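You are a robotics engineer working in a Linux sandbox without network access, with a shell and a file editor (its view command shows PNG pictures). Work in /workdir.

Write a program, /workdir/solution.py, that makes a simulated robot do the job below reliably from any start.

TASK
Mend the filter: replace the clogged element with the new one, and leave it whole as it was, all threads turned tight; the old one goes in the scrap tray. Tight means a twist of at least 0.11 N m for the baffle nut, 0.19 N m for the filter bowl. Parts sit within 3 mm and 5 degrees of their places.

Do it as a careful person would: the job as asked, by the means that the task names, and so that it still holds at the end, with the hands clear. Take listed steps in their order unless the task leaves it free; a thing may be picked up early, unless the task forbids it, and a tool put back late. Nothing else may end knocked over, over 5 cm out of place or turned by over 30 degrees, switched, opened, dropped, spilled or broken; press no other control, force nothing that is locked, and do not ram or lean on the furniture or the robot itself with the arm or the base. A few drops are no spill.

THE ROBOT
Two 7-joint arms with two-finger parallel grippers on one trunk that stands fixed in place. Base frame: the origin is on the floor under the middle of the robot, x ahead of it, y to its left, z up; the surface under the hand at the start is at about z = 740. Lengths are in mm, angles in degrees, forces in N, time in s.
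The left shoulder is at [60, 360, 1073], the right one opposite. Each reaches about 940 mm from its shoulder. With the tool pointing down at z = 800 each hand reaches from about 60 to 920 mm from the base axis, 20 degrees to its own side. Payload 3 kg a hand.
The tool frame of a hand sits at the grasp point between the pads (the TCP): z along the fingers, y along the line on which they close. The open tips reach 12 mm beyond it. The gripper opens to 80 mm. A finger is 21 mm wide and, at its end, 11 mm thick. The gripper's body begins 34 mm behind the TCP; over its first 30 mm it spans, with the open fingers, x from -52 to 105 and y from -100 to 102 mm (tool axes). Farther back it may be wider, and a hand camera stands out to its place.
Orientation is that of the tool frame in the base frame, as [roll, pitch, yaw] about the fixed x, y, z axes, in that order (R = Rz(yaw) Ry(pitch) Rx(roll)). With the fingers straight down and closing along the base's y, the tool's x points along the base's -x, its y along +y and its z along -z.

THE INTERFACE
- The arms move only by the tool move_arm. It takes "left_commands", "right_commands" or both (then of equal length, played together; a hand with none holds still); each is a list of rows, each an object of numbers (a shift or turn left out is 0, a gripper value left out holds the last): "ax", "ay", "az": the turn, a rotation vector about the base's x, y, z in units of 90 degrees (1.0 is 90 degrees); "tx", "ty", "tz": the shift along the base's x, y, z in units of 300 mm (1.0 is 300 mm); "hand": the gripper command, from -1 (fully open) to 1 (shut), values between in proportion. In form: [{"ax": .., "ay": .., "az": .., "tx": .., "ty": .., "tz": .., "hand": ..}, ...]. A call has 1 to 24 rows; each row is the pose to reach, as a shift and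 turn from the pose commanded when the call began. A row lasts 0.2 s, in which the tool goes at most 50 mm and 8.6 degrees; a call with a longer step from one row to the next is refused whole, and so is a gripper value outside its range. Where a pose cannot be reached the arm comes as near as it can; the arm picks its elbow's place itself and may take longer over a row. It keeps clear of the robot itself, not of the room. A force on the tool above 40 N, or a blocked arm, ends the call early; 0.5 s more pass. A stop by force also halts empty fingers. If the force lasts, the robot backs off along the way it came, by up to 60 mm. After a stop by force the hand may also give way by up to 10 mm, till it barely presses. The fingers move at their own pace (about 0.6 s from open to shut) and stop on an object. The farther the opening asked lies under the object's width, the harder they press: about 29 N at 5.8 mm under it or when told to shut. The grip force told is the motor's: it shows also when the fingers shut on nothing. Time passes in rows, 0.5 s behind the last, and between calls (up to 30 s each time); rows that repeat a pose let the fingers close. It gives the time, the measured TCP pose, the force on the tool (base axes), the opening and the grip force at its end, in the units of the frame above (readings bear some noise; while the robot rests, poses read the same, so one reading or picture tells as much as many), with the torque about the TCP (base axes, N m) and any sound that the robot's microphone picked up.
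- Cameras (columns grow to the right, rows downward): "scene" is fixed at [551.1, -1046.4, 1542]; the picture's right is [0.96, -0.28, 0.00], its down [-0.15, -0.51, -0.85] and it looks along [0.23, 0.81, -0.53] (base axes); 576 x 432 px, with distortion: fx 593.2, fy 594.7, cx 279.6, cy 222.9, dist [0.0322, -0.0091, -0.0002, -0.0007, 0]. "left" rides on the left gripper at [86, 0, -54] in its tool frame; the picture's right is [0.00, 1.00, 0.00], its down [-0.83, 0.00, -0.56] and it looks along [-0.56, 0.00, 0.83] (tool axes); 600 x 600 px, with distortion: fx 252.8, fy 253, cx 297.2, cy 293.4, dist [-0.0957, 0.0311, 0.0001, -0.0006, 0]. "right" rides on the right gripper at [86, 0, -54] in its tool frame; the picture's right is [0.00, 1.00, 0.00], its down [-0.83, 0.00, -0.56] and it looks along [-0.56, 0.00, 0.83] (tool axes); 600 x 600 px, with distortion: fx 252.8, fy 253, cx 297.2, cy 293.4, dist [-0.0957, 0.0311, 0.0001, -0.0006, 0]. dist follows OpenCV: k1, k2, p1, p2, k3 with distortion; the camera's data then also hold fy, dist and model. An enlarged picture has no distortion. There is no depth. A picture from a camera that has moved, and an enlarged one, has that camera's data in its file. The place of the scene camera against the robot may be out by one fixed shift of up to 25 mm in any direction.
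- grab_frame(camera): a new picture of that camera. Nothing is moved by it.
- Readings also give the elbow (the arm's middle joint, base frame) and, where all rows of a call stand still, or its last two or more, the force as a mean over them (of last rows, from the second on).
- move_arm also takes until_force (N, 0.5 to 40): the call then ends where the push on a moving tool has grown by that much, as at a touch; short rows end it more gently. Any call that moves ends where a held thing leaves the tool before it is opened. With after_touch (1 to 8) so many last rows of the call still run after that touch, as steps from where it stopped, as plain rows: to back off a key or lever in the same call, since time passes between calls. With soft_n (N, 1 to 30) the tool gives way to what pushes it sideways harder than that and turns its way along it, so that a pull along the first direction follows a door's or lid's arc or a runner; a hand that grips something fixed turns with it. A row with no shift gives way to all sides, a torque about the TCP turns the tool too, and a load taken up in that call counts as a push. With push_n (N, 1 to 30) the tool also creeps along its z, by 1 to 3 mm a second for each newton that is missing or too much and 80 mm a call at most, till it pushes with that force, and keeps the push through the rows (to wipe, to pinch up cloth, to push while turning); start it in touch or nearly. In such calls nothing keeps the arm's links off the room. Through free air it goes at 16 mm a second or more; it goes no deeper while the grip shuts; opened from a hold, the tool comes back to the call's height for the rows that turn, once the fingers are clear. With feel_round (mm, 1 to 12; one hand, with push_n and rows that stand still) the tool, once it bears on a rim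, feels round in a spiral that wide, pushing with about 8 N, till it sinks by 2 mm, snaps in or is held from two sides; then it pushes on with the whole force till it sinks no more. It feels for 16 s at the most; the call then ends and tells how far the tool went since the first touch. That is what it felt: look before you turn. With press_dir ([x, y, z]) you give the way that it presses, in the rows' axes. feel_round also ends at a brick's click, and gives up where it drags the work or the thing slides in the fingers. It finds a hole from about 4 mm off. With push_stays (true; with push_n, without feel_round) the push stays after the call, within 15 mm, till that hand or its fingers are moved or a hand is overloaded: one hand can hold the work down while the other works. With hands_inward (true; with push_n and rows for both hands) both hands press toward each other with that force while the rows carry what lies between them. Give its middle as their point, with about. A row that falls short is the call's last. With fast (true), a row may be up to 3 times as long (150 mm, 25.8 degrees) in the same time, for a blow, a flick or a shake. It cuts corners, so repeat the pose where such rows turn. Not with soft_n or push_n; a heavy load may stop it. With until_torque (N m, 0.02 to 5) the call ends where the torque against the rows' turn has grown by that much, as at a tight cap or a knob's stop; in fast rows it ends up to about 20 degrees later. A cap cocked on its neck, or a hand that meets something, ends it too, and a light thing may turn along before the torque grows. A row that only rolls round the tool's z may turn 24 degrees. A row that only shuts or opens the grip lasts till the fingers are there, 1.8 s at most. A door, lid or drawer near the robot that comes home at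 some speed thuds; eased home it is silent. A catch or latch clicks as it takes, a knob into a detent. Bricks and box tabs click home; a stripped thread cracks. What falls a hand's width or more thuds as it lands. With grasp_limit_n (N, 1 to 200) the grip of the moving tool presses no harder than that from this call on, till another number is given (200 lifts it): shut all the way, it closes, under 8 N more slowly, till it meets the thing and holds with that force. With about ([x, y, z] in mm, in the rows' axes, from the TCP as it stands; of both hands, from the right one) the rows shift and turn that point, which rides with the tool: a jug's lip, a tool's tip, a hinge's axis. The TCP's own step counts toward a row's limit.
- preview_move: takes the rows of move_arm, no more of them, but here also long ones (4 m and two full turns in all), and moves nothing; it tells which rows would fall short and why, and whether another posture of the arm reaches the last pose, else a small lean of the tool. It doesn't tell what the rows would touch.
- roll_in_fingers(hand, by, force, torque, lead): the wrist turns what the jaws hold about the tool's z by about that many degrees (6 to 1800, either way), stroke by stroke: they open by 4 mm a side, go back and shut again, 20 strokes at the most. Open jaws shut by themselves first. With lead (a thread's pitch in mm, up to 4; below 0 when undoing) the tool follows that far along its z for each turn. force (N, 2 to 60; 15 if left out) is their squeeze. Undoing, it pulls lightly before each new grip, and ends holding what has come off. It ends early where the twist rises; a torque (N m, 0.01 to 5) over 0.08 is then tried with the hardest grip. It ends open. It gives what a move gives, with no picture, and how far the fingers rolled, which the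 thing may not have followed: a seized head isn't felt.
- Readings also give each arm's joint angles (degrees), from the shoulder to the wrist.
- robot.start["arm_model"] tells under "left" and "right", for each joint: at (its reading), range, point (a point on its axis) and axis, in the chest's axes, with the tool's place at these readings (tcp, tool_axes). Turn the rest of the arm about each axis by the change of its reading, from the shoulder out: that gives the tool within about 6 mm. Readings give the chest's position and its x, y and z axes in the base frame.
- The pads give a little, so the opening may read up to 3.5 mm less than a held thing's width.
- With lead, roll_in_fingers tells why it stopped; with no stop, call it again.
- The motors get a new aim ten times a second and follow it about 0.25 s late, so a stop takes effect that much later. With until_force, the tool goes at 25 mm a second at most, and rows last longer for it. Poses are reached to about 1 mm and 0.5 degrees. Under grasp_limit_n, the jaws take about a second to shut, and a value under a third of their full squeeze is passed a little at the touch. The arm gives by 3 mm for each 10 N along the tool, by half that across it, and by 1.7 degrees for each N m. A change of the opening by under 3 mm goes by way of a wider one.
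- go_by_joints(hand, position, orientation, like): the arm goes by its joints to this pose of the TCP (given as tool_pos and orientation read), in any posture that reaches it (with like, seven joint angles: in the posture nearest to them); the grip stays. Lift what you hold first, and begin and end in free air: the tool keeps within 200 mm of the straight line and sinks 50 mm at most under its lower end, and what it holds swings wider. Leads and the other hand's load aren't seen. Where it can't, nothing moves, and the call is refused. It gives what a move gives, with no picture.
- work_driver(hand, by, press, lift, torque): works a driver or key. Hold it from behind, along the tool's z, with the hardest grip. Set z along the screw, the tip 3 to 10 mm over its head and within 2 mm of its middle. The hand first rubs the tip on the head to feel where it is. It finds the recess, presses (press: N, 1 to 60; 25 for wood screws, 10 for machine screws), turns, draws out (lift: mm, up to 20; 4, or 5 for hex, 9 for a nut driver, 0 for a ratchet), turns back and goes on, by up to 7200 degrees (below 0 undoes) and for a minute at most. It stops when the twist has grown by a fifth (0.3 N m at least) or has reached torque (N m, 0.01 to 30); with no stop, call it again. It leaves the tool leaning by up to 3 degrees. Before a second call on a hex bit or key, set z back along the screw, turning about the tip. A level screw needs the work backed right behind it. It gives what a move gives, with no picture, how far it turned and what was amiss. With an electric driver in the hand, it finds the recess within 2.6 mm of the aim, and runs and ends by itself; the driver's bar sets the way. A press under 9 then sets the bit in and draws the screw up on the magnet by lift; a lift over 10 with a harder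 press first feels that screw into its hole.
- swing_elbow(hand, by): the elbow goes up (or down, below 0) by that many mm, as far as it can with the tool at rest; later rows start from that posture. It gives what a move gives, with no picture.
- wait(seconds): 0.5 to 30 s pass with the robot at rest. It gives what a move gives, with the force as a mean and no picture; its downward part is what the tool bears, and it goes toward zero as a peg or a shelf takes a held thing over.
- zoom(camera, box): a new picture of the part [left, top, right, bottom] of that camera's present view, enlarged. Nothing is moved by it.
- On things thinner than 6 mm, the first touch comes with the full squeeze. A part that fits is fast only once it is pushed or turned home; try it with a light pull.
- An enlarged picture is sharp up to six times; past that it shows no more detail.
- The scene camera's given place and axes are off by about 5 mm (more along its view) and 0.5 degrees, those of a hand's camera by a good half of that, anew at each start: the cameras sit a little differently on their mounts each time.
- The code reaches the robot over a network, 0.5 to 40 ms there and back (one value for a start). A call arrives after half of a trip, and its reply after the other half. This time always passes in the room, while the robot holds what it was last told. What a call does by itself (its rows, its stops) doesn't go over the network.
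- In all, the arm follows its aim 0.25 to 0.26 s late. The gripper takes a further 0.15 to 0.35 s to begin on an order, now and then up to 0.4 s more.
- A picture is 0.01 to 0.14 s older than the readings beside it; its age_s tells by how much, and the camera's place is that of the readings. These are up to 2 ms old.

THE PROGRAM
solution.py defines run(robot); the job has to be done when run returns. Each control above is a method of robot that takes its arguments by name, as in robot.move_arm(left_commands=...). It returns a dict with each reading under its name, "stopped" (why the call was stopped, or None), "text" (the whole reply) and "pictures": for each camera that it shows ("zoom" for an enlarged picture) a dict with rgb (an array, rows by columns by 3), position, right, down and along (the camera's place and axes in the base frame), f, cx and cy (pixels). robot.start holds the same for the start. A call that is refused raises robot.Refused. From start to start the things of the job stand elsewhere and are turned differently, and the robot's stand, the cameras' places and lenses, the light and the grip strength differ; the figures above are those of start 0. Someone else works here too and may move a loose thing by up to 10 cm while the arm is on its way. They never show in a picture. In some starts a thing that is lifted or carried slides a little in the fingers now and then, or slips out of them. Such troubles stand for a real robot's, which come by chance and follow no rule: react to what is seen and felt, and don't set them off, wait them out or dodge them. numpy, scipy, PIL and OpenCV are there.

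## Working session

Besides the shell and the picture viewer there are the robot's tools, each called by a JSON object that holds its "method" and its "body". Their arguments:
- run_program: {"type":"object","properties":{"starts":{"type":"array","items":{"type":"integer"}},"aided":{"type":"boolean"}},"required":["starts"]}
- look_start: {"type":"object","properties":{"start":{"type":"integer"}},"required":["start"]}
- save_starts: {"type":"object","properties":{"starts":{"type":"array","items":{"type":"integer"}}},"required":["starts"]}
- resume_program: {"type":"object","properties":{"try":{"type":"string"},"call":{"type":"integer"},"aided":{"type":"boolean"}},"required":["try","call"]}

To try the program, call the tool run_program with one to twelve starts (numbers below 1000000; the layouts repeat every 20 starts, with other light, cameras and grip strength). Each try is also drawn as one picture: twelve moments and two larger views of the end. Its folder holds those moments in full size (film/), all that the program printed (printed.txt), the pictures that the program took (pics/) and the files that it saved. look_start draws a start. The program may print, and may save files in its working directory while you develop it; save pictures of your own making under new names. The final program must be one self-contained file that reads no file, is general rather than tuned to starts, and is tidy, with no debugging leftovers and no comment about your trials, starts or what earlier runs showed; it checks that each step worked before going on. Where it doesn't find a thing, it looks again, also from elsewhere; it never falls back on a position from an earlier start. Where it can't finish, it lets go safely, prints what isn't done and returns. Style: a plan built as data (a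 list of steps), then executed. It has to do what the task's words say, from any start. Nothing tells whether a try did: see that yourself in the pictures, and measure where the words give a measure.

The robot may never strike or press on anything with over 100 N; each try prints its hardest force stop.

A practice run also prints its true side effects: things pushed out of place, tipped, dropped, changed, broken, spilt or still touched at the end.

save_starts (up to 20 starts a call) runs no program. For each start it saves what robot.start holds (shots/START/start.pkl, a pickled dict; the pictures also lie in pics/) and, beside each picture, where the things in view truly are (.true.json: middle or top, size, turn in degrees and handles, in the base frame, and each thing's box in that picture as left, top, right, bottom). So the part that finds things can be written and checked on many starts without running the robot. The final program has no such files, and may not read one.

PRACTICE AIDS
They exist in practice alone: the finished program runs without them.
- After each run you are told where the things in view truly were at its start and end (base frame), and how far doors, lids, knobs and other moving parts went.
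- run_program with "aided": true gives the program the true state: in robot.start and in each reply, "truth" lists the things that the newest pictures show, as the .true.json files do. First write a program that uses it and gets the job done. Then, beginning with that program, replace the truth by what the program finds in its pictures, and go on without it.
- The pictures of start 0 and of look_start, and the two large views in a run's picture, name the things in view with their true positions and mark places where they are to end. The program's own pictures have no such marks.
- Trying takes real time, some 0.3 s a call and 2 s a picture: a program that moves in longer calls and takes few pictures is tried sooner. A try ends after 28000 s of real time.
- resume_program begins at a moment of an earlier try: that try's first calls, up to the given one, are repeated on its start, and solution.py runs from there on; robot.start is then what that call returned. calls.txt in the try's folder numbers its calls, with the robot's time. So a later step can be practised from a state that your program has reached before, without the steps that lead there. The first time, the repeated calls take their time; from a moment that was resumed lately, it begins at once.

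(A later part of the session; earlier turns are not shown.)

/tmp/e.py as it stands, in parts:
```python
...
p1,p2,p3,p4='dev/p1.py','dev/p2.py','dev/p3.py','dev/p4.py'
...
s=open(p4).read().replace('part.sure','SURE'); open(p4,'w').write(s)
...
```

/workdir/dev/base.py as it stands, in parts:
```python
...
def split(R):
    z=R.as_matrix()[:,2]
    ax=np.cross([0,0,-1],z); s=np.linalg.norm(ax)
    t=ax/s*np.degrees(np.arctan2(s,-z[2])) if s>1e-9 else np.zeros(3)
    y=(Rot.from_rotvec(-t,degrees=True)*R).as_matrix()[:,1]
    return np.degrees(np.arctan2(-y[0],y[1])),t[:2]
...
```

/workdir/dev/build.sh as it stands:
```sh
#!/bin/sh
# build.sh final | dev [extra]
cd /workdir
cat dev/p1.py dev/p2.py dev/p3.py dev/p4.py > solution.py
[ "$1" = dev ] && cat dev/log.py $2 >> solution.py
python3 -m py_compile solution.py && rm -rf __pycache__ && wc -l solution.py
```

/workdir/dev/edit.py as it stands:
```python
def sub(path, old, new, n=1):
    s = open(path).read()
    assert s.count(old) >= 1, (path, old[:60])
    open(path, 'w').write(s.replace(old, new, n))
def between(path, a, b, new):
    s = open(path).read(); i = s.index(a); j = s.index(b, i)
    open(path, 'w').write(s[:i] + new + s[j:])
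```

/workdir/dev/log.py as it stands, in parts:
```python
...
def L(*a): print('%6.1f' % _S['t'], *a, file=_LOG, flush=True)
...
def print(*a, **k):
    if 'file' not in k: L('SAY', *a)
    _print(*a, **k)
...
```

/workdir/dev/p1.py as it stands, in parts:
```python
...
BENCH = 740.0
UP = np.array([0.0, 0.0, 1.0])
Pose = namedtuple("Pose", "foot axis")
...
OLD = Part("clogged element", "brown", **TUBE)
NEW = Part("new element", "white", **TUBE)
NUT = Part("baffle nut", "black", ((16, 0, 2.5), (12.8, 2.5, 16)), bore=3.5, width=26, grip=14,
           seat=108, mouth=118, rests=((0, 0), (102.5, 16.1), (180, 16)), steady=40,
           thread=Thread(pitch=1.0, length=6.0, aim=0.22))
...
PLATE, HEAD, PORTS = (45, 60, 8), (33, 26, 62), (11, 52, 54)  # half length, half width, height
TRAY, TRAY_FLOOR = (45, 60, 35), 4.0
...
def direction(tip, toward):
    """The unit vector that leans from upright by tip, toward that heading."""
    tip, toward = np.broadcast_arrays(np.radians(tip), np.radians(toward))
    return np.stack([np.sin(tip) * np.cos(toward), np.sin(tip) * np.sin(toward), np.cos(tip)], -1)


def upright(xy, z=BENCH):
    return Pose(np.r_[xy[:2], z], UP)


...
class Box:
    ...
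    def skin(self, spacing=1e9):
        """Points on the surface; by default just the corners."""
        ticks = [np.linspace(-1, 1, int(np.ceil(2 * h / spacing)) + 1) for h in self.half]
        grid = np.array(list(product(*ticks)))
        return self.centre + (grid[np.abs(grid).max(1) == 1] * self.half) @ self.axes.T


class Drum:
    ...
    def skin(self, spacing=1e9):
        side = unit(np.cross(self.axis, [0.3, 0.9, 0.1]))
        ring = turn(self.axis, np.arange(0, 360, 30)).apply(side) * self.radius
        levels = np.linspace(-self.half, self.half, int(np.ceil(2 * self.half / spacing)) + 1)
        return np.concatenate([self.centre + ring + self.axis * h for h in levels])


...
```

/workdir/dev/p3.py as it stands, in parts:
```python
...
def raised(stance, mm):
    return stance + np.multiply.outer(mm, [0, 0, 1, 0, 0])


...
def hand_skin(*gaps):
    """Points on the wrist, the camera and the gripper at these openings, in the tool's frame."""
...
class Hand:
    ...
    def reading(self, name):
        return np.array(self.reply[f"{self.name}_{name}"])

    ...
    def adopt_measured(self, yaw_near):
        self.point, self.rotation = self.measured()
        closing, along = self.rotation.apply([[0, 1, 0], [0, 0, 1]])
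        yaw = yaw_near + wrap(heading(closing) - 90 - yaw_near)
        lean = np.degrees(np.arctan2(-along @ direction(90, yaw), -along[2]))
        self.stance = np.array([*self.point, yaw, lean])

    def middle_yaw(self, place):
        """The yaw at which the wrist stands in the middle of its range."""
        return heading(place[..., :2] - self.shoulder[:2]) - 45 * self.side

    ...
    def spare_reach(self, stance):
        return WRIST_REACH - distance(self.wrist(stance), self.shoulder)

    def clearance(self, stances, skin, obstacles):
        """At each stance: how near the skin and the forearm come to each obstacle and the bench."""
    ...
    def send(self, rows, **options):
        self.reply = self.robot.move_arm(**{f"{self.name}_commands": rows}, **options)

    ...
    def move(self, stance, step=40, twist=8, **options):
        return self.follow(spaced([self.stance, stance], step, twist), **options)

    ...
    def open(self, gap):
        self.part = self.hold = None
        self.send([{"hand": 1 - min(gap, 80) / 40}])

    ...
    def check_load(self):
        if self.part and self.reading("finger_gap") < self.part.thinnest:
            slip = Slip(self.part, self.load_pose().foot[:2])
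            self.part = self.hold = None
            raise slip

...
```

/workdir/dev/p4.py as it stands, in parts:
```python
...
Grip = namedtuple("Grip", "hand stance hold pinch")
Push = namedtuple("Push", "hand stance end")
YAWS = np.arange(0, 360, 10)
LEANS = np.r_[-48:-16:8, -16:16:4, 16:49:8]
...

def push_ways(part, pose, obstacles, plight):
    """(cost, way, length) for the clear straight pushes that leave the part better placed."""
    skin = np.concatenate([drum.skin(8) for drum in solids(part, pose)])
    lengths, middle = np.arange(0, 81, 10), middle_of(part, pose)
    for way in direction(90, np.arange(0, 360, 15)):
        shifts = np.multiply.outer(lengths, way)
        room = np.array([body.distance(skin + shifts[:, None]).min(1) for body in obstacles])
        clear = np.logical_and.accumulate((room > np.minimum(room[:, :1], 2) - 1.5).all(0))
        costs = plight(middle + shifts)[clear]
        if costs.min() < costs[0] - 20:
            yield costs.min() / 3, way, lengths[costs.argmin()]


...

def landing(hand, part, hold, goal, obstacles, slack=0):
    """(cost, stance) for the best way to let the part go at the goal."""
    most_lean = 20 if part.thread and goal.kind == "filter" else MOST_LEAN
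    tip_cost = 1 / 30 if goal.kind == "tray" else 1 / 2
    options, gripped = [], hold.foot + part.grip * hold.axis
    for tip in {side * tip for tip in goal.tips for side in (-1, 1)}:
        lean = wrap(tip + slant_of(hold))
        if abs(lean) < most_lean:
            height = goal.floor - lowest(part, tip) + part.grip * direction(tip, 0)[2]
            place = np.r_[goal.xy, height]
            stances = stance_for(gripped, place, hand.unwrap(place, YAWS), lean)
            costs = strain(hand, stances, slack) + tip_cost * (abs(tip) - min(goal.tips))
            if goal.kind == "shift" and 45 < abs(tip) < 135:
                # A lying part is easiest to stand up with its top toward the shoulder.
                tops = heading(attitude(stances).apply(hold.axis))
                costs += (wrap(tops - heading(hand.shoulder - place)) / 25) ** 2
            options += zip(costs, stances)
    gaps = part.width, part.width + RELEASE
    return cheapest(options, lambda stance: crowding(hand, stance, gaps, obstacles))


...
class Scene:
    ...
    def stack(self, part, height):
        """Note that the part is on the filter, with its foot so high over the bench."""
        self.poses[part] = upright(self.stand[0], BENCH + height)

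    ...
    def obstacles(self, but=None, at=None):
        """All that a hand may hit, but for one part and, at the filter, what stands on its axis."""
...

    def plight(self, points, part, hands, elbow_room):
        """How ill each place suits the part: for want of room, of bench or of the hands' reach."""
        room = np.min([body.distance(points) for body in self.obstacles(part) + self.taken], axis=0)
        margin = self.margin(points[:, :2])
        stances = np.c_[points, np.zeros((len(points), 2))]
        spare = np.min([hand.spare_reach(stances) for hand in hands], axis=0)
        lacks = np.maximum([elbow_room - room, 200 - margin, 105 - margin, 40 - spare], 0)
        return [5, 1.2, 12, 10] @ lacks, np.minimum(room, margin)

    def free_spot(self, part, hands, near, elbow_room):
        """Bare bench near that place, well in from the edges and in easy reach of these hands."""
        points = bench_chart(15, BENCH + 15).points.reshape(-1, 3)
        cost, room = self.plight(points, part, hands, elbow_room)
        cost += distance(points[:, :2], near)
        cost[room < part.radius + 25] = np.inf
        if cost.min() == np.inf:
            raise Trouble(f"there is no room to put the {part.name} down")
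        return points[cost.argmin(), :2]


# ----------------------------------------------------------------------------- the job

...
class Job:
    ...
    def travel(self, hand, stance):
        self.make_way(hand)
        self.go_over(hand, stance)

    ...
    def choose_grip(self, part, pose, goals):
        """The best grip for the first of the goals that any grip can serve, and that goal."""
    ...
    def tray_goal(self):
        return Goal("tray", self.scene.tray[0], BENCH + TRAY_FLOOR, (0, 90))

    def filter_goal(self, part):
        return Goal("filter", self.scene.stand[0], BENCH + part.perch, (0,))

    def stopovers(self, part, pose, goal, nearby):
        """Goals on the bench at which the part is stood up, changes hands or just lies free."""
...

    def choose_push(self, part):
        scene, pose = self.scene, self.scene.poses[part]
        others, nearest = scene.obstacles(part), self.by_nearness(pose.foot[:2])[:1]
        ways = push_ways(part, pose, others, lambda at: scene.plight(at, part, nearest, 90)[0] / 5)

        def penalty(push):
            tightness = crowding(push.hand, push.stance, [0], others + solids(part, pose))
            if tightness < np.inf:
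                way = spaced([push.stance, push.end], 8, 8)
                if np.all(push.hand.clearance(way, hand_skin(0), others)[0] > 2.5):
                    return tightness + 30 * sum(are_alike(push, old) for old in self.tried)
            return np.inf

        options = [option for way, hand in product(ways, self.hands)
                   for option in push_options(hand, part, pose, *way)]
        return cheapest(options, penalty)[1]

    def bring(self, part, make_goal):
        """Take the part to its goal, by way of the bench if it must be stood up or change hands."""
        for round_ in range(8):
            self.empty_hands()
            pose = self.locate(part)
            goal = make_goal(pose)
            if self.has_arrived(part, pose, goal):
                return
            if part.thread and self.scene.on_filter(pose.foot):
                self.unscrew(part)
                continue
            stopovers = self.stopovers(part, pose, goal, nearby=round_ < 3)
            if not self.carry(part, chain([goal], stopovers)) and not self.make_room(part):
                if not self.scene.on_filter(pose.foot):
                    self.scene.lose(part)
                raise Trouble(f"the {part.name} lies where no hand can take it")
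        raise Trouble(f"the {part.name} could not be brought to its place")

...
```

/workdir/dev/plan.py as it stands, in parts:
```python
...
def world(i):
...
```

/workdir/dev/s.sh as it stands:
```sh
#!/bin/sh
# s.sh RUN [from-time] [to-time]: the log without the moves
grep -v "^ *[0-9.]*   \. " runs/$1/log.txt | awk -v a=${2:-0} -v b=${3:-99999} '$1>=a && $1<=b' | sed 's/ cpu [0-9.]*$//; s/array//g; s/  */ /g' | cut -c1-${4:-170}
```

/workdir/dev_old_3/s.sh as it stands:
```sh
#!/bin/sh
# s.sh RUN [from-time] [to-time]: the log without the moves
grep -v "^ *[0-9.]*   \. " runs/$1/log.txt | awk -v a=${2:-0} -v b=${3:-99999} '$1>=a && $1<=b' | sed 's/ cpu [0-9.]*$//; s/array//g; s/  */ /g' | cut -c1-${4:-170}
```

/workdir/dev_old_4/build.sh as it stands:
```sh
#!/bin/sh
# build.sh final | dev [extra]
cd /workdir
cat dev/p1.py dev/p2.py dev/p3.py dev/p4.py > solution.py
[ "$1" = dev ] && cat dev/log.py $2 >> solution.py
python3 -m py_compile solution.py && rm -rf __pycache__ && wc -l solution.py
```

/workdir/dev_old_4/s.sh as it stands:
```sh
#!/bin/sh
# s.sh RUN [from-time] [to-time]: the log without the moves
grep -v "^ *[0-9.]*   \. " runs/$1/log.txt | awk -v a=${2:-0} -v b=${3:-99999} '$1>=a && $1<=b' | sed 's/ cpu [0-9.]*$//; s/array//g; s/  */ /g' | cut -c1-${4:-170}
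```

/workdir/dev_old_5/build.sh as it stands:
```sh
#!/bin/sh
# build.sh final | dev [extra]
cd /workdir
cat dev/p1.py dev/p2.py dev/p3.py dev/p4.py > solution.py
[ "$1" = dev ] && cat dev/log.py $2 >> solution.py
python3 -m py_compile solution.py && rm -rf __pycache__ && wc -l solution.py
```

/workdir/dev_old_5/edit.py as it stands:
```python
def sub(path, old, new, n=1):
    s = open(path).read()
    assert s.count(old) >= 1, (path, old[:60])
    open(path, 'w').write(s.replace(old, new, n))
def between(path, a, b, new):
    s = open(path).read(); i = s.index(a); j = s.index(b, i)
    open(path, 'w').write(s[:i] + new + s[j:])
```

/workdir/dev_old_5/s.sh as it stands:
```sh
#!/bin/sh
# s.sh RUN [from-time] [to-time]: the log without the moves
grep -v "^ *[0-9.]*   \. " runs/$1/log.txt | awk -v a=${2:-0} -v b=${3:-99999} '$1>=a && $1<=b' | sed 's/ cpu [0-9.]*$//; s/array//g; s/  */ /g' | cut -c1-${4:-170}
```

```bash
cd /workdir && python3 - <<'E'
exec(open('dev/edit.py').read())
old=open('dev_old_5/p4.py').read()
between('dev/p4.py','def push_ways(','def landing(','')
sub('dev/p4.py','Push = namedtuple("Push", "hand stance end")\n','')
between('dev/p4.py','    def choose_push(','    def bring(','')
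a=old.index('    def free_spot('); b=old.index('# ----------------------------------------------------------------------------- the job')
between('dev/p4.py','    def plight(','# ----------------------------------------------------------------------------- the job',old[a:b])
E
diff dev_old_5/p4.py dev/p4.py | head -170
cat > /tmp/t4.py <<'E'
exec(open('/workdir/dev/plan.py').read().split("if __name__")[0])
def go(j,part,pose,goal):
    j.scene.poses[part]=pose; t=time.time()
    g,gl=j.choose_grip(part,pose,chain([goal],j.stopovers(part,pose,goal,True)))
    print(part.name,g and (g.hand.name,g.stance,g.pinch,gl.kind,gl.tips),round(time.time()-t,1))
j,c=world(17); s=j.scene; s.poses={}; s.stack(NEW,76)
go(j,NUT,Pose(np.array([748,-8,764.]),-UP),j.filter_goal(NUT))
go(j,NUT,Pose(np.array([748,-8,748.]),UP),j.filter_goal(NUT))
go(j,NUT,Pose(np.array([718,50,748.]),UP),j.filter_goal(NUT))
j,c=world(7); s=j.scene; s.poses={}
go(j,OLD,upright([795,148.6]),j.tray_goal())
go(j,OLD,upright([748.6,220]),j.tray_goal())
go(j,OLD,upright([805,291.4]),j.tray_goal())
E
OMP_NUM_THREADS=1 timeout 300 python3 /tmp/t4.py
```

```text
7,8c7,8
< # on it, and how wide they open first.
< Pinch = namedtuple("Pinch", "along skew opening")
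---
> # on it, how wide they open first, and how far from their middle they take it.
> Pinch = namedtuple("Pinch", "along skew opening aside", defaults=[0])
37,41c37,45
< def crowding(hand, stance, gap, obstacles):
<     """How tight the way straight down to the stance is."""
<     way = raised(stance, np.array([0, 20, 50, 100]))
<     near, low = hand.clearance(way, hand_skin(gap), obstacles)
<     return max(0, 22 - near.min()) ** 2 / 20 if near.min() > 3 and low.min() > 2 else np.inf
---
> def crowding(hand, stance, gaps, obstacles):
>     """How tight the way straight down to the stance is, and the fingers' way between the gaps."""
>     standing, least = [body.top > BENCH + SCREW_TOP + 1 for body in obstacles], ROOMY
>     for heights in ([0], [20, 50, 100]):
>         near, low = hand.clearance(raised(stance, np.array(heights)), hand_skin(*gaps), obstacles)
>         if np.any(near < 2.5) or np.any(low < 2):
>             return np.inf
>         least = near[standing].min(initial=least)
>     return (ROOMY - least) ** 2 / 20
52c56,57
<     stances = stance_for(PAD, pose.foot + pinch.along * pose.axis, yaws, lean)
---
>     place = pose.foot + pinch.along * pose.axis
>     stances = stance_for(PAD + [pinch.aside, 0, 0], place, yaws, lean)
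61,63c66
<     if part.height < part.opening:
<         ways = product([part.height / 2], range(-90, 90, 15))
<     else:
---
>     if part.height > part.opening:
65c68,73
<     return [Pinch(along, skew, part.opening + min(abs(skew), 30) * 3 // 5) for along, skew in ways]
---
>         return [Pinch(along, skew, part.opening + abs(skew) * 3 // 5) for along, skew in ways]
>     skews = np.arange(-90, 90, 15)
>     spans = np.abs(direction(skews, 0)) @ [part.height, 0, 2 * part.radius]
>     return [Pinch(part.height / 2, skew, round(span + 14), aside)
>             for (skew, span), aside in product(zip(skews, spans), (0, -6, 6))
>             if not aside or abs(skew) > 45]
68,77c76,79
< def grip_options(hand, part, pose, goal):
<     """(cost, grip) for each way in which the hand might take the part."""
<     poses, fans, pinches = [pose], [YAWS], [Pinch(part.grip, 0, part.opening)]
<     if is_lying(pose):
<         fans = heading(pose.axis) + np.array([[0], [180]])
<         if part in (OLD, NEW):
<             poses.append(end_for_end(part, pose))
<         if goal.kind == "shift":
<             pinches += rough_pinches(part)
<     elif part in (OLD, NEW):
---
> def pinches_on(part, lying, shifting):
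>     """(cost, pinch) for the usual way to take the part, and for those that need less room."""
>     pinches = [Pinch(part.grip, 0, part.opening)]
>     if part in (OLD, NEW) and not lying:
80c82,98
<     for pose, yaws, lean, pinch in product(poses, fans, LEANS, pinches):
---
>     # Beside a wall the fingers find room only with the part near the edge of their pads.
>     tight = [pinch._replace(opening=round(2 * part.radius + 9), aside=aside)
>              for pinch, aside in product(pinches, [0] if lying else [0, -6, 6])]
>     if lying and shifting:
>         pinches += rough_pinches(part)
>     for pinch in pinches + tight:
>         off_grip = max(pinch.along - part.grip, (part.grip - pinch.along) / 5) + abs(pinch.aside)
>         yield off_grip + min(abs(pinch.skew), 20) + 22 * (pinch in tight), pinch
> 
> 
> def grip_options(hand, part, pose, goal):
>     """(cost, grip) for each way in which the hand might take the part."""
>     lying = is_lying(pose)
>     poses = [pose, end_for_end(part, pose)] if lying and part in (OLD, NEW) else [pose]
>     fans = heading(pose.axis) + np.array([[0], [180]]) if lying else [YAWS]
>     pinches = pinches_on(part, lying, goal.kind == "shift")
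>     for (extra, pinch), pose, yaws, lean in product(pinches, poses, fans, LEANS):
82,84c100,101
<         off_grip = max(pinch.along - part.grip, (part.grip - pinch.along) / 5)
<         costs = strain(hand, stances) + min(abs(pinch.skew), 20) + off_grip
<         yield from ((cost, Grip(hand, stance, hold, pinch)) for cost, stance in zip(costs, stances))
---
>         for cost, stance in zip(strain(hand, stances) + extra, stances):
>             yield cost, Grip(hand, stance, hold, pinch)
104c121,122
<     return cheapest(options, lambda stance: crowding(hand, stance, part.width + RELEASE, obstacles))
---
>     gaps = part.width, part.width + RELEASE
>     return cheapest(options, lambda stance: crowding(hand, stance, gaps, obstacles))
141c159
<         on_plate = Box.standing(self.stand[0], PLATE, self.stand[1]).covers(xy)
---
>         on_plate = Box.standing(self.stand[0], PLATE, self.stand[1]).covers(xy, -6)
223c241,242
<             unchecked[unchecked] = (near < 12) | (low < (LOAD_CLEAR if hand.part else HAND_CLEAR))
---
>             too_low = low < (LOAD_CLEAR if hand.part else HAND_CLEAR)
>             unchecked[unchecked] = (near < 12).any(0) | too_low
366c385,386
<                 tightness[here] = crowding(grip.hand, grip.stance, grip.pinch.opening, around_part)
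---
>                 gaps = part.thinnest, grip.pinch.opening
>                 tightness[here] = crowding(grip.hand, grip.stance, gaps, around_part)
432c452,453
<             self.look_for_tray()
---
>             if not shows_tray(hand.view(), *self.scene.tray, hand.blinkers()):
>                 self.look_for_tray()
448c469
<         else:
---
>         if distance(hand.point[:2], stance[:2]) > 15:
baffle nut ('left', array([745., -14., 766.,  60., -24.]), Pinch(along=14, skew=0, opening=41, aside=-6), 'stopover', (104, 116)) 10.2
baffle nut ('left', array([745., -14., 766.,  60., -24.]), Pinch(along=14, skew=0, opening=41, aside=-6), 'stopover', range(0, 41, 8)) 9.0
baffle nut ('left', array([711.,  50., 765.,   0., -16.]), Pinch(along=14, skew=0, opening=41, aside=-6), 'filter', (0,)) 9.2
clogged element ('left', array([795., 142., 764., -90.,   4.]), Pinch(along=20.5, skew=0, opening=32, aside=6), 'tray', (0, 90)) 10.8
clogged element ('left', array([742., 220., 764.,  -0.,  -4.]), Pinch(along=20.5, skew=0, opening=32, aside=-6), 'tray', (0, 90)) 18.8
clogged element ('left', array([805., 298., 764., -90.,  -4.]), Pinch(along=20.5, skew=0, opening=32, aside=-6), 'tray', (0, 90)) 19.3
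```

```bash
cd /workdir && cat > dev/x8.py <<'E'
# practice only: let parts fall from low down right beside the stand or the tray
_D = dict(who=None)
def _tight(j, h):
    global _rng
    if _D['who'] is None:
        seed = int(abs(h.robot.start['left_tool_pos'][0]) * 10 + abs(h.robot.start['right_tool_pos'][1]) * 1000)
        _rng = np.random.default_rng(seed)
        _D['who'] = list(_rng.choice(['baffle nut'] * 4 + ['filter bowl'] + ['new element'] * 2 + ['clogged element'] * 2, 5)); L('DROPS', _D['who'])
    part = h.part
    if part.name not in _D['who'] or _rng.random() < 0.15: return
    _D['who'].remove(part.name)
    c, tray = j.scene.stand[0], j.scene.tray[0]
    for _ in range(80):
        way = direction(90, _rng.uniform(75, 285))[:2]
        if _rng.random() < (0.75 if part is OLD else 0.25):
            xy = tray + way / np.abs(way / (np.array(TRAY[:2]) + part.radius + _rng.uniform(0, 3))).max()
        else:
            xy = c + way / np.abs(way / (np.array(PLATE[:2]) + _rng.uniform(-6, part.radius + 4))).max()
        st = np.array([*xy, BENCH + 100, h.middle_yaw(xy) + _rng.uniform(-100, 100), h.stance[4] if _rng.random() < 0.6 else _rng.uniform(-35, 35)])
        if h.spare_reach(st) > 12 and h.spare_reach(raised(st, 100)) > 12: break
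    else: return
    j.travel(h, st)
    way = raised(h.stance, -np.arange(0, 200, 4.0))
    near, low = h.clearance(way, np.concatenate([h.skin(), hand_skin(part.width + 16)]), j.scene.obstacles())
    ok = np.logical_and.accumulate((near > 5).all(0) & (low > 10 + _rng.uniform(0, 25))); k = max(ok.sum() - 1, 0)
    h.move(way[k], 12)
    h.send([{'hand': 1 - (h.reading('finger_gap') + 14) / 40}]); L('FORCED DROP', part.name, h.point, h.point[:2] - c)
    h.send([{'tz': 0.1}, {'tz': 0.2}]); h.adopt_measured(h.stance[3]); h.send([{'hand': 1}]); h.check_load()
_pd, _pf = Job.put_down, Job.put_on_filter
def _pd2(j, h, g):
    if g.kind in ('tray', 'bench'): _tight(j, h)
    return _pd(j, h, g)
def _pf2(j, h, g): _tight(j, h); return _pf(j, h, g)
Job.put_down, Job.put_on_filter = _pd2, _pf2
PLAN = PLAN[:9] + PLAN[-1:]
TRIES = 5
E
sed -i 's/> 850 or _S\[.t.\] > 1200/> 1100 or _S["t"] > 1700/' dev/log.py && grep -n "dev cap" dev/log.py && dev/build.sh dev dev/x8.py
```

```text
14:            if _S['n'] > 1100 or _S["t"] > 1700: raise RuntimeError('dev cap')
1800 solution.py
```

{"method": "run_program", "body": {"starts": [317,327,320,323,324,330,335,341], "aided": true}}

```text
start 317: the program ran to its end; ended at 415 s after 231 calls; force stops 0; side effects: none; picture: runs/031_start317/film.png
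truly, at the start (base frame, mm): new element middle [758.0, -33.0, 756.0], turned 99.0 degrees; baffle nut middle [765.0, 50.0, 856.0], turned -90.0 degrees; filter bowl middle [765.0, 50.0, 852.0], turned -90.0 degrees; clogged element middle [765.0, 50.0, 832.0], turned -90.0 degrees; scrap tray top [805.0, 270.0, 744.0], turned -90.0 degrees
truly, at the end (base frame, mm): new element middle [758.0, -33.0, 756.0], turned 99.0 degrees; baffle nut middle [702.0, 4.0, 748.0], turned 45.0 degrees; filter bowl middle [695.0, 118.0, 790.0], turned 142.0 degrees; clogged element middle [945.0, 698.0, 751.0], turned -112.0 degrees; scrap tray top [805.0, 270.0, 744.0], turned -90.0 degrees; scrap tray middle [805.0, 270.0, 757.0], turned -90.0 degrees
set the filter bowl aside: the filter bowl slipped out of the fingers
set the baffle nut aside: the baffle nut slipped out of the fingers
put the clogged element in the scrap tray: the clogged element slipped out of the fingers
put the clogged element in the scrap tray: the clogged element slipped out of the fingers
put the clogged element in the scrap tray: the clogged element lies where no hand can take it
put the clogged element in the scrap tray: the clogged element lies where no hand can take it
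put the clogged element in the scrap tray: the clogged element lies where no hand can take it
Not done: put the clogged element in the scrap tray; put the new element on the stem; put the baffle nut on; draw the hands clear.

start 327: the program ran to its end; ended at 844 s after 424 calls; force stops 0; side effects: none; picture: runs/031_start327/film.png
truly, at the start (base frame, mm): new element middle [663.0, 48.0, 756.0], turned 0.0 degrees; baffle nut middle [765.0, 0.0, 856.0], turned -90.0 degrees; filter bowl middle [765.0, 0.0, 852.0], turned -90.0 degrees; clogged element middle [765.0, 0.0, 832.0], turned -90.0 degrees; scrap tray top [805.0, 220.0, 744.0], turned -90.0 degrees
truly, at the end (base frame, mm): new element middle [765.0, 0.0, 832.0], turned 49.0 degrees; baffle nut middle [765.0, 0.0, 862.0], turned -98.0 degrees; filter bowl middle [781.0, -207.0, 790.0], turned 94.0 degrees; clogged element middle [801.0, 219.0, 755.0], turned -90.0 degrees; scrap tray top [805.0, 220.0, 744.0], turned -90.0 degrees; scrap tray middle [805.0, 220.0, 757.0], turned -90.0 degrees
set the filter bowl aside: the filter bowl slipped out of the fingers
set the filter bowl aside: the filter bowl slipped out of the fingers
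put the clogged element in the scrap tray: the clogged element slipped out of the fingers
put the clogged element in the scrap tray: the clogged element slipped out of the fingers
put the baffle nut on: the baffle nut slipped out of the fingers
The filter is mended.

start 320: the program ran to its end; ended at 991 s after 508 calls; force stops 0; side effects: af new on the floor; picture: runs/031_start320/film.png
truly, at the start (base frame, mm): new element middle [836.0, -291.0, 756.0], turned 19.0 degrees; baffle nut middle [765.0, -100.0, 856.0], turned -90.0 degrees; filter bowl middle [765.0, -100.0, 852.0], turned -90.0 degrees; clogged element middle [765.0, -100.0, 832.0], turned -90.0 degrees; scrap tray top [805.0, 120.0, 744.0], turned -90.0 degrees
truly, at the end (base frame, mm): new element middle [794.0, -1070.0, 12.0], turned 118.0 degrees; baffle nut middle [805.0, -344.0, 748.0], turned -179.0 degrees; filter bowl middle [715.0, -285.0, 790.0], turned 25.0 degrees; clogged element middle [807.0, 122.0, 760.0], turned -50.0 degrees; scrap tray top [805.0, 120.0, 744.0], turned -90.0 degrees
set the filter bowl aside: the filter bowl slipped out of the fingers
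set the baffle nut aside: the baffle nut slipped out of the fingers
put the new element on the stem: the new element slipped out of the fingers
put the new element on the stem: the new element slipped out of the fingers
put the new element on the stem: the new element lies where no hand can take it
put the new element on the stem: the new element lies where no hand can take it
put the new element on the stem: the new element could not be brought to its place
Not done: put the new element on the stem; put the baffle nut on; draw the hands clear.

start 323: the program ran to its end; ended at 544 s after 328 calls; force stops 0; side effects: none; picture: runs/031_start323/film.png
truly, at the start (base frame, mm): new element middle [767.0, -306.0, 756.0], turned -76.0 degrees; baffle nut middle [765.0, -150.0, 856.0], turned -90.0 degrees; filter bowl middle [765.0, -150.0, 852.0], turned -90.0 degrees; clogged element middle [765.0, -150.0, 832.0], turned -90.0 degrees; scrap tray top [805.0, 70.0, 744.0], turned -90.0 degrees
truly, at the end (base frame, mm): new element middle [766.0, -150.0, 832.0], turned -105.0 degrees; baffle nut middle [765.0, -150.0, 862.0], turned 86.0 degrees; filter bowl middle [791.0, -405.0, 790.0], turned -109.0 degrees; clogged element middle [802.0, 84.0, 756.0], turned 90.0 degrees; scrap tray top [806.0, 70.0, 744.0], turned -90.0 degrees
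set the filter bowl aside: the filter bowl slipped out of the fingers
set the baffle nut aside: the baffle nut slipped out of the fingers
put the clogged element in the scrap tray: the clogged element slipped out of the fingers
put the new element on the stem: the new element slipped out of the fingers
put the baffle nut on: the baffle nut slipped out of the fingers
put the baffle nut on: the baffle nut slipped out of the fingers
The filter is mended.

start 324: the program ran to its end; ended at 1046 s after 481 calls; force stops 0; side effects: none; picture: runs/031_start324/film.png
truly, at the start (base frame, mm): new element middle [795.0, -237.0, 756.0], turned -141.0 degrees; baffle nut middle [765.0, 50.0, 856.0], turned -90.0 degrees; filter bowl middle [765.0, 50.0, 852.0], turned -90.0 degrees; clogged element middle [765.0, 50.0, 832.0], turned -90.0 degrees; scrap tray top [805.0, 270.0, 744.0], turned -90.0 degrees
truly, at the end (base frame, mm): new element middle [765.0, 50.0, 832.0], turned -158.0 degrees; baffle nut middle [754.0, 474.0, 755.0], turned -118.0 degrees; filter bowl middle [669.0, 196.0, 790.0], turned 145.0 degrees; clogged element middle [805.0, 269.0, 760.0], turned -15.0 degrees; scrap tray top [805.0, 270.0, 744.0], turned -90.0 degrees; scrap tray middle [805.0, 270.0, 757.0], turned -90.0 degrees
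set the baffle nut aside: the baffle nut slipped out of the fingers
set the baffle nut aside: the baffle nut slipped out of the fingers
put the clogged element in the scrap tray: the clogged element slipped out of the fingers
put the new element on the stem: the new element slipped out of the fingers
put the baffle nut on: the baffle nut slipped out of the fingers
put the baffle nut on: the baffle nut lies where no hand can take it
put the baffle nut on: the baffle nut lies where no hand can take it
put the baffle nut on: the baffle nut lies where no hand can take it
put the baffle nut on: the baffle nut slipped out of the fingers
Not done: put the baffle nut on; draw the hands clear.

start 330: the program ran to its end; ended at 788 s after 395 calls; force stops 0; side effects: none; picture: runs/031_start330/film.png
truly, at the start (base frame, mm): new element middle [834.0, -226.0, 756.0], turned -20.0 degrees; baffle nut middle [765.0, -50.0, 856.0], turned -90.0 degrees; filter bowl middle [765.0, -50.0, 852.0], turned -90.0 degrees; clogged element middle [765.0, -50.0, 832.0], turned -90.0 degrees; scrap tray top [805.0, 170.0, 744.0], turned -90.0 degrees
truly, at the end (base frame, mm): new element middle [765.0, -49.0, 832.0], turned -79.0 degrees; baffle nut middle [741.0, -171.0, 748.0], turned 127.0 degrees; filter bowl middle [728.0, -217.0, 790.0], turned 134.0 degrees; clogged element middle [800.0, 175.0, 755.0], turned -90.0 degrees; scrap tray top [805.0, 170.0, 744.0], turned -90.0 degrees
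set the baffle nut aside: the baffle nut slipped out of the fingers
put the clogged element in the scrap tray: the clogged element slipped out of the fingers
put the clogged element in the scrap tray: the clogged element slipped out of the fingers
put the clogged element in the scrap tray: the clogged element slipped out of the fingers
put the baffle nut on: the filter bowl slipped out of the fingers
put the baffle nut on: the baffle nut lies where no hand can take it
put the baffle nut on: the baffle nut lies where no hand can take it
put the baffle nut on: the baffle nut lies where no hand can take it
put the baffle nut on: the baffle nut lies where no hand can take it
Not done: put the baffle nut on; draw the hands clear.

start 335: the program ran to its end; ended at 630 s after 358 calls; force stops 0; side effects: none; picture: runs/031_start335/film.png
truly, at the start (base frame, mm): new element middle [847.0, -242.0, 756.0], turned 175.0 degrees; baffle nut middle [765.0, -50.0, 856.0], turned -90.0 degrees; filter bowl middle [765.0, -50.0, 852.0], turned -90.0 degrees; clogged element middle [765.0, -50.0, 832.0], turned -90.0 degrees; scrap tray top [805.0, 170.0, 744.0], turned -90.0 degrees
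truly, at the end (base frame, mm): new element middle [765.0, -50.0, 832.0], turned -165.0 degrees; baffle nut middle [765.0, -50.0, 862.0], turned -65.0 degrees; filter bowl middle [668.0, 83.0, 790.0], turned -49.0 degrees; clogged element middle [810.0, 177.0, 756.0], turned -90.0 degrees; scrap tray top [806.0, 175.0, 744.0], turned -91.0 degrees
set the filter bowl aside: the filter bowl slipped out of the fingers
set the baffle nut aside: the baffle nut slipped out of the fingers
put the clogged element in the scrap tray: the clogged element slipped out of the fingers
put the clogged element in the scrap tray: the clogged element slipped out of the fingers
put the clogged element in the scrap tray: the clogged element slipped out of the fingers
The filter is mended.

start 341: the program ran to its end; ended at 869 s after 517 calls; force stops 0; side effects: af new on the floor; picture: runs/031_start341/film.png
truly, at the start (base frame, mm): new element middle [847.0, -281.0, 756.0], turned -88.0 degrees; baffle nut middle [765.0, -250.0, 856.0], turned -90.0 degrees; filter bowl middle [765.0, -250.0, 852.0], turned -90.0 degrees; clogged element middle [765.0, -250.0, 832.0], turned -90.0 degrees; scrap tray top [805.0, -30.0, 744.0], turned -90.0 degrees; scrap tray middle [805.0, -30.0, 757.0], turned -90.0 degrees
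truly, at the end (base frame, mm): new element middle [1140.0, -496.0, 12.0], turned -112.0 degrees; baffle nut middle [669.0, -10.0, 748.0], turned 140.0 degrees; filter bowl middle [800.0, -439.0, 790.0], turned -26.0 degrees; clogged element middle [812.0, -28.0, 756.0], turned -90.0 degrees; scrap tray top [806.0, -29.0, 744.0], turned -90.0 degrees
set the filter bowl aside: the filter bowl slipped out of the fingers
set the baffle nut aside: the baffle nut slipped out of the fingers
put the clogged element in the scrap tray: the clogged element slipped out of the fingers
put the new element on the stem: the new element slipped out of the fingers
put the new element on the stem: the fingers did not close on the new element
put the new element on the stem: the new element lies where no hand can take it
put the new element on the stem: the new element lies where no hand can take it
put the new element on the stem: the new element lies where no hand can take it
Not done: put the new element on the stem; put the baffle nut on; draw the hands clear.
```

```bash
cd /workdir; f(){ dev/s.sh 031_start$1 $2 $3 150 | grep -vE "can_reach True|height_on|check_goal"; }; echo == 317; f 317 280 380 | head -30; echo == 320; dev/s.sh 031_start320 | grep -nE "FORCED|SAY|STEP" | tail -9;  echo == 324;  dev/s.sh 031_start324 | grep -E "FORCED|SAY|STEP" | tail -9; echo == 330;  dev/s.sh 031_start330 | grep -E "FORCED|SAY|STEP" | tail -9; echo == 341;  dev/s.sh 031_start341 | grep -E "FORCED|SAY|STEP" | tail -9
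```

```text
== 317
 282.1 examine clogged element pic 167 0.76 at [941.5 696.6 751.5] tip 90 err [-3.5 -1.4 0.5] truetilt 91
 282.1 choose_grip None
 282.1 make_room False
 282.1 SAY put the clogged element in the scrap tray: the clogged element lies where no hand can take it
 305.5 examine clogged element pic 172 0.75 at [941.6 696.6 751.5] tip 90 err [-3.4 -1.4 0.5] truetilt 91
 309.9 examine clogged element pic 177 0.69 at [944.5 697.1 751.5] tip 90 err [-0.5 -0.9 0.5] truetilt 91
 313.7 examine clogged element pic 181 0.77 at [942.9 697.7 751.5] tip 90 err [-2.1 -0.3 0.5] truetilt 91
 319.1 examine clogged element pic 185 0.67 at [943.9 697.8 751.5] tip 90 err [-1.1 -0.2 0.5] truetilt 91
 323.9 examine clogged element pic 189 0.74 at [943.4 697.7 751.5] tip 90 err [-1.6 -0.3 0.5] truetilt 91
 330.5 examine clogged element pic 193 0.73 at [942.6 696.9 751.5] tip 90 err [-2.4 -1.1 0.5] truetilt 91
 335.2 choose_grip None
 335.2 make_room False
 335.2 SAY put the clogged element in the scrap tray: the clogged element lies where no hand can take it
 360.8 examine clogged element pic 204 0.77 at [941.1 696.6 751.5] tip 90 err [-3.9 -1.4 0.5] truetilt 91
 365.4 examine clogged element pic 209 0.68 at [944. 697.6 751.5] tip 90 err [-1. -0.4 0.5] truetilt 91
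 369.2 examine clogged element pic 213 0.77 at [942.9 697.3 751.5] tip 90 err [-2.1 -0.7 0.5] truetilt 91
 375.1 examine clogged element pic 217 0.66 at [944.2 697.5 751.5] tip 90 err [-0.8 -0.5 0.5] truetilt 91
 379.9 examine clogged element pic 221 0.74 at [943.5 697.6 751.5] tip 90 err [-1.5 -0.4 0.5] truetilt 91
== 320
41: 283.0 STEP put the new element on the stem
46: 309.7 FORCED DROP new element [ 717.5 -157.4 788. ] [-47.6 -58.2]
47: 311.7 SAY put the new element on the stem: the new element slipped out of the fingers
56: 347.3 FORCED DROP new element [ 778.8 -165.7 836. ] [ 13.7 -66.5]
57: 349.3 SAY put the new element on the stem: the new element slipped out of the fingers
92: 401.3 SAY put the new element on the stem: the new element lies where no hand can take it
126: 476.4 SAY put the new element on the stem: the new element lies where no hand can take it
223: 982.6 SAY put the new element on the stem: the new element could not be brought to its place
224: 990.9 SAY Not done: put the new element on the stem; put the baffle nut on; draw the hands clear.
== 324
 388.4 SAY put the new element on the stem: the new element slipped out of the fingers
 445.3 STEP put the baffle nut on
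 474.1 FORCED DROP baffle nut [735.7 113.1 836. ] [-30.2 64.1]
 476.4 SAY put the baffle nut on: the baffle nut slipped out of the fingers
 599.3 SAY put the baffle nut on: the baffle nut lies where no hand can take it
 654.0 SAY put the baffle nut on: the baffle nut lies where no hand can take it
 739.0 SAY put the baffle nut on: the baffle nut lies where no hand can take it
1038.8 SAY put the baffle nut on: the baffle nut slipped out of the fingers
1045.9 SAY Not done: put the baffle nut on; draw the hands clear.
== 330
 319.9 SAY put the clogged element in the scrap tray: the clogged element slipped out of the fingers
 377.8 STEP put the new element on the stem
 419.9 STEP put the baffle nut on
 451.1 SAY put the baffle nut on: the filter bowl slipped out of the fingers
 532.9 SAY put the baffle nut on: the baffle nut lies where no hand can take it
 650.0 SAY put the baffle nut on: the baffle nut lies where no hand can take it
 729.7 SAY put the baffle nut on: the baffle nut lies where no hand can take it
 729.7 SAY put the baffle nut on: the baffle nut lies where no hand can take it
 787.5 SAY Not done: put the baffle nut on; draw the hands clear.
== 341
 312.1 FORCED DROP clogged element [748.4 -66.8 804. ] [-16.9 183.1]
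 314.4 SAY put the clogged element in the scrap tray: the clogged element slipped out of the fingers
 348.6 STEP put the new element on the stem
 375.3 SAY put the new element on the stem: the new element slipped out of the fingers
 593.9 SAY put the new element on the stem: the fingers did not close on the new element
 641.8 SAY put the new element on the stem: the new element lies where no hand can take it
 735.9 SAY put the new element on the stem: the new element lies where no hand can take it
 832.4 SAY put the new element on the stem: the new element lies where no hand can take it
 868.5 SAY Not done: put the new element on the stem; put the baffle nut on; draw the hands clear.
```

```bash
cd /workdir && f(){ dev/s.sh 031_start$1 $2 $3 140 | grep -vE "can_reach True|height_on|check_goal|examine.* 0\.[0-3][0-9] "; }; echo == 317; f 317 225 283 | head -20; echo == 324; f 324 474 600 | head -24; echo ...; f 324 739 1046 | grep -vE "examine" | head -30; echo == 330; f 330 419 535 | head -30; echo == 341; f 341 348 400 | head; grep -E "^ *37[2-5]\.[0-9]   \." runs/031_start341/log.txt | cut -c1-200;  dev/s.sh 031_start330 | grep -E "survey|FORCED" | cut -c1-260
```

```text
== 317
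 236.9 FORCED DROP clogged element [746.1 325. 804. ] [-18. 275.6]
 238.9 SAY put the clogged element in the scrap tray: the clogged element slipped out of the fingers
 243.3 examine clogged element pic 140 0.75 at [734.2 333.4 756. ] tip 0 err [-1.8 -0.6 0. ] truetilt 0
 243.3 choose_grip left [734.2 333.4 764. -10. 0. ] slant -0 (20.5, 0, 43, 0) -> tray [804.3 268.9]
 259.5 examine clogged element pic 145 0.70 at [734.7 334. 756. ] tip 0 err [-1.3 -0. 0. ] truetilt 0
 262.2 examine clogged element pic 147 0.66 at [734.3 334.3 756. ] tip 0 err [-1.7 0.3 0. ] truetilt 0
 275.4 FORCED DROP clogged element [814.1 341.9 804. ] [ 50. 292.5]
 277.4 SAY put the clogged element in the scrap tray: the clogged element slipped out of the fingers
 282.1 examine clogged element pic 167 0.76 at [941.5 696.6 751.5] tip 90 err [-3.5 -1.4 0.5] truetilt 91
 282.1 choose_grip None
 282.1 make_room False
 282.1 SAY put the clogged element in the scrap tray: the clogged element lies where no hand can take it
== 324
 474.1 FORCED DROP baffle nut [735.7 113.1 836. ] [-30.2 64.1]
 476.4 SAY put the baffle nut on: the baffle nut slipped out of the fingers
 479.9 examine baffle nut pic 265 0.63 at [734.2 243.8 748. ] tip 180 err [ 0.2 -0.2 0. ] truetilt 180
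 479.9 PREVIEW left hand would fall short: row 10, 11, 12 (row 10: the arm is stretched; short by 28.0 mm and 32.0 degrees; another posture 
 479.9 can_reach False [ 735.2 243.8 757.3 -180. -16. ] [775. 478.3 760. 90. 48. ]
 479.9 choose_grip left [ 735.2 243.8 757.3 -180. -16. ] slant 164 (14, 0, 46, 0) -> stopover [670. -75.]
 509.4 examine baffle nut pic 274 0.55 at [734.3 243.4 748. ] tip 180 err [ 0.3 -0.6 0. ] truetilt 180
 517.8 examine baffle nut pic 279 0.51 at [734.2 243.7 748. ] tip 180 err [ 0.2 -0.3 0. ] truetilt 180
 539.7 examine baffle nut pic 290 0.61 at [734.9 244.3 748. ] tip 180 err [0.9 0.3 0. ] truetilt 180
 545.1 examine baffle nut pic 294 0.66 at [733.7 243.6 748. ] tip 180 err [-0.3 -0.4 0. ] truetilt 180
 545.1 examine baffle nut pic 295 0.42 at [831.2 209.4 754.4] tip 102 err [ 97.2 -34.6 6.4] truetilt 180
 554.6 examine baffle nut pic 299 0.65 at [735.9 242.9 748. ] tip 180 err [ 1.9 -1.1 0. ] truetilt 180
 554.6 examine baffle nut pic 300 0.55 at [801. 56.7 762.4] tip 102 err [ 67. -187.3 14.4] truetilt 180
 554.6 choose_grip None
 554.6 choose_grip left [670.3 178.1 809. -60. 0. ] slant -0 (65.5, 0, 62, 0) -> shift [670. 195.]
 578.1 examine filter bowl pic 306 0.70 at [670.2 177.9 790. ] tip 0 err [ 0.2 -1.1 0. ] truetilt 0
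 580.9 examine filter bowl pic 308 0.70 at [670.3 178.3 790. ] tip 0 err [ 0.3 -0.7 0. ] truetilt 0
 599.3 examine filter bowl pic 322 0.69 at [670. 194.7 790. ] tip 0 err [ 1. -1.3 0. ] truetilt 0
 599.3 make_room True
 599.3 choose_grip None
 599.3 make_room False
 599.3 SAY put the baffle nut on: the baffle nut lies where no hand can take it
...
 739.0 choose_grip None
 739.0 make_room False
 739.0 SAY put the baffle nut on: the baffle nut lies where no hand can take it
 874.8 choose_grip left [ 735.1 242.7 755.7 -170. -4. ] slant 176 (14, 0, 46, 0) -> shift [760. 420.]
 943.3 choose_grip left [760.6 421.6 758.5 60. 32. ] slant -148 (14, 0, 46, 0) -> stopover [760. 465.]
1008.0 choose_grip left [759. 467.2 756.6 -39.8 0. ] slant -103 (14, 0, 46, 0) -> shift [760. 465.]
1038.8 SAY put the baffle nut on: the baffle nut slipped out of the fingers
1045.9 SAY Not done: put the baffle nut on; draw the hands clear.
1045.9 END
== 330
 419.9 STEP put the baffle nut on
 419.9 choose_grip None
 419.9 choose_grip right [ 729.6 -211. 809. 60. 0. ] slant -0 (65.5, 0, 62, 0) -> shift [ 775. -330.]
 436.9 examine filter bowl pic 243 0.63 at [ 729.5 -211.3 790. ] tip 0 err [-0.5 -1.3 0. ] truetilt 0
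 439.6 examine filter bowl pic 245 0.62 at [ 729.6 -211.4 790. ] tip 0 err [-0.4 -1.4 0. ] truetilt 0
 451.1 SAY put the baffle nut on: the filter bowl slipped out of the fingers
 454.8 choose_grip right [ 740. -171.4 757.5 70. -4. ] slant -4 (14, 0, 46, 0) -> filter [764.9 -50.4]
 461.5 examine baffle nut pic 262 0.40 at [ 740.7 -171.2 748. ] tip 0 err [-0.3 -0.2 0. ] truetilt 0
 461.5 examine baffle nut pic 264 0.46 at [798.8 -66.2 762.4] tip 102 err [ 57.8 104.8 14.4] truetilt 0
 475.0 examine baffle nut pic 271 0.64 at [ 739.9 -171.7 748. ] tip 0 err [-1.1 -0.7 0. ] truetilt 0
 485.3 examine baffle nut pic 277 0.42 at [ 746.7 -238.2 754.4] tip 102 err [ 5.7 -67.2 6.4] truetilt 0
 485.3 examine baffle nut pic 278 0.53 at [798.9 -58.1 762.4] tip 102 err [ 57.9 112.9 14.4] truetilt 0
 497.0 examine baffle nut pic 283 0.69 at [ 739.8 -171. 748. ] tip 0 err [-1.2 -0. 0. ] truetilt 0
 509.9 examine baffle nut pic 289 0.72 at [ 740. -171.2 748. ] tip 0 err [-1. -0.2 0. ] truetilt 0
 509.9 examine baffle nut pic 290 0.41 at [ 753.1 -228.3 754.4] tip 102 err [ 12.1 -57.3 6.4] truetilt 0
 523.9 examine baffle nut pic 296 0.42 at [ 742.6 -171.2 748. ] tip 0 err [ 1.6 -0.2 0. ] truetilt 0
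 532.9 examine baffle nut pic 301 0.67 at [ 739.9 -171.1 748. ] tip 0 err [-1.1 -0.1 0. ] truetilt 0
 532.9 examine baffle nut pic 302 0.40 at [ 720.9 -181.2 754.4] tip 102 err [-20.1 -10.2 6.4] truetilt 0
 532.9 examine baffle nut pic 303 0.44 at [749. 22.1 754.4] tip 102 err [ 8. 193.1 6.4] truetilt 0
 532.9 choose_grip None
 532.9 make_room False
 532.9 SAY put the baffle nut on: the baffle nut lies where no hand can take it
== 341
 348.6 examine clogged element pic 204 0.75 at [812. -28.8 755.5] tip 90 err [ 0. -0.8 -0.5] truetilt 90
 348.6 STEP put the new element on the stem
 348.6 choose_grip right [ 849.7 -280.3 771.5 10. -4. ] slant -4 (28, 0, 43, 0) -> filter [ 765.3 -249.9]
 359.0 examine new element pic 208 0.70 at [ 847. -279.9 756. ] tip 0 err [0. 1.1 0. ] truetilt 0
 361.7 examine new element pic 210 0.65 at [ 846.9 -279.7 756. ] tip 0 err [-0.1 1.3 0. ] truetilt 0
 375.3 SAY put the new element on the stem: the new element slipped out of the fingers
 392.3 examine new element pic 238 0.50 at [758.8 64.1 751.5] tip 90 err [-381.2 560.1 739.5] truetilt 90
 392.3 examine new element pic 240 0.45 at [892.8 -94.8 751.5] tip 90 err [-247.2 401.2 739.5] truetilt 90
 372.9   . 217 r 11   [708.2, -240.9, 912.5] [-179.9, 18.2, -168.0] F [-0.2, 0.6, 0.2] T 0.0 gap 21.2 
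 375.3   . 218 r 7   [708.7, -240.4, 831.1] [-179.9, 18.1, -168.0] F [0.5, -0.8, -0.4] T 0.0 gap 0.0 
 3.1 survey (([766. , -48.5]), np.float64(0.0)) (([807.7, 169.2]), np.float64(0.014658776249551229)) [(([1023.4, -58.5, 858.7]), ([ 30. , 225. , 148.5]), np.float64(7.0))
 175.1 FORCED DROP baffle nut [ 736.3 -123.9 824. ] [-28.5 -73.6]
 228.2 FORCED DROP clogged element [749.8 171.5 804. ] [-15.1 221.9]
 286.9 FORCED DROP clogged element [800.9 95.1 796. ] [ 36. 145.5]
 317.8 FORCED DROP clogged element [751.4 241.5 796. ] [-13.4 291.9]
```

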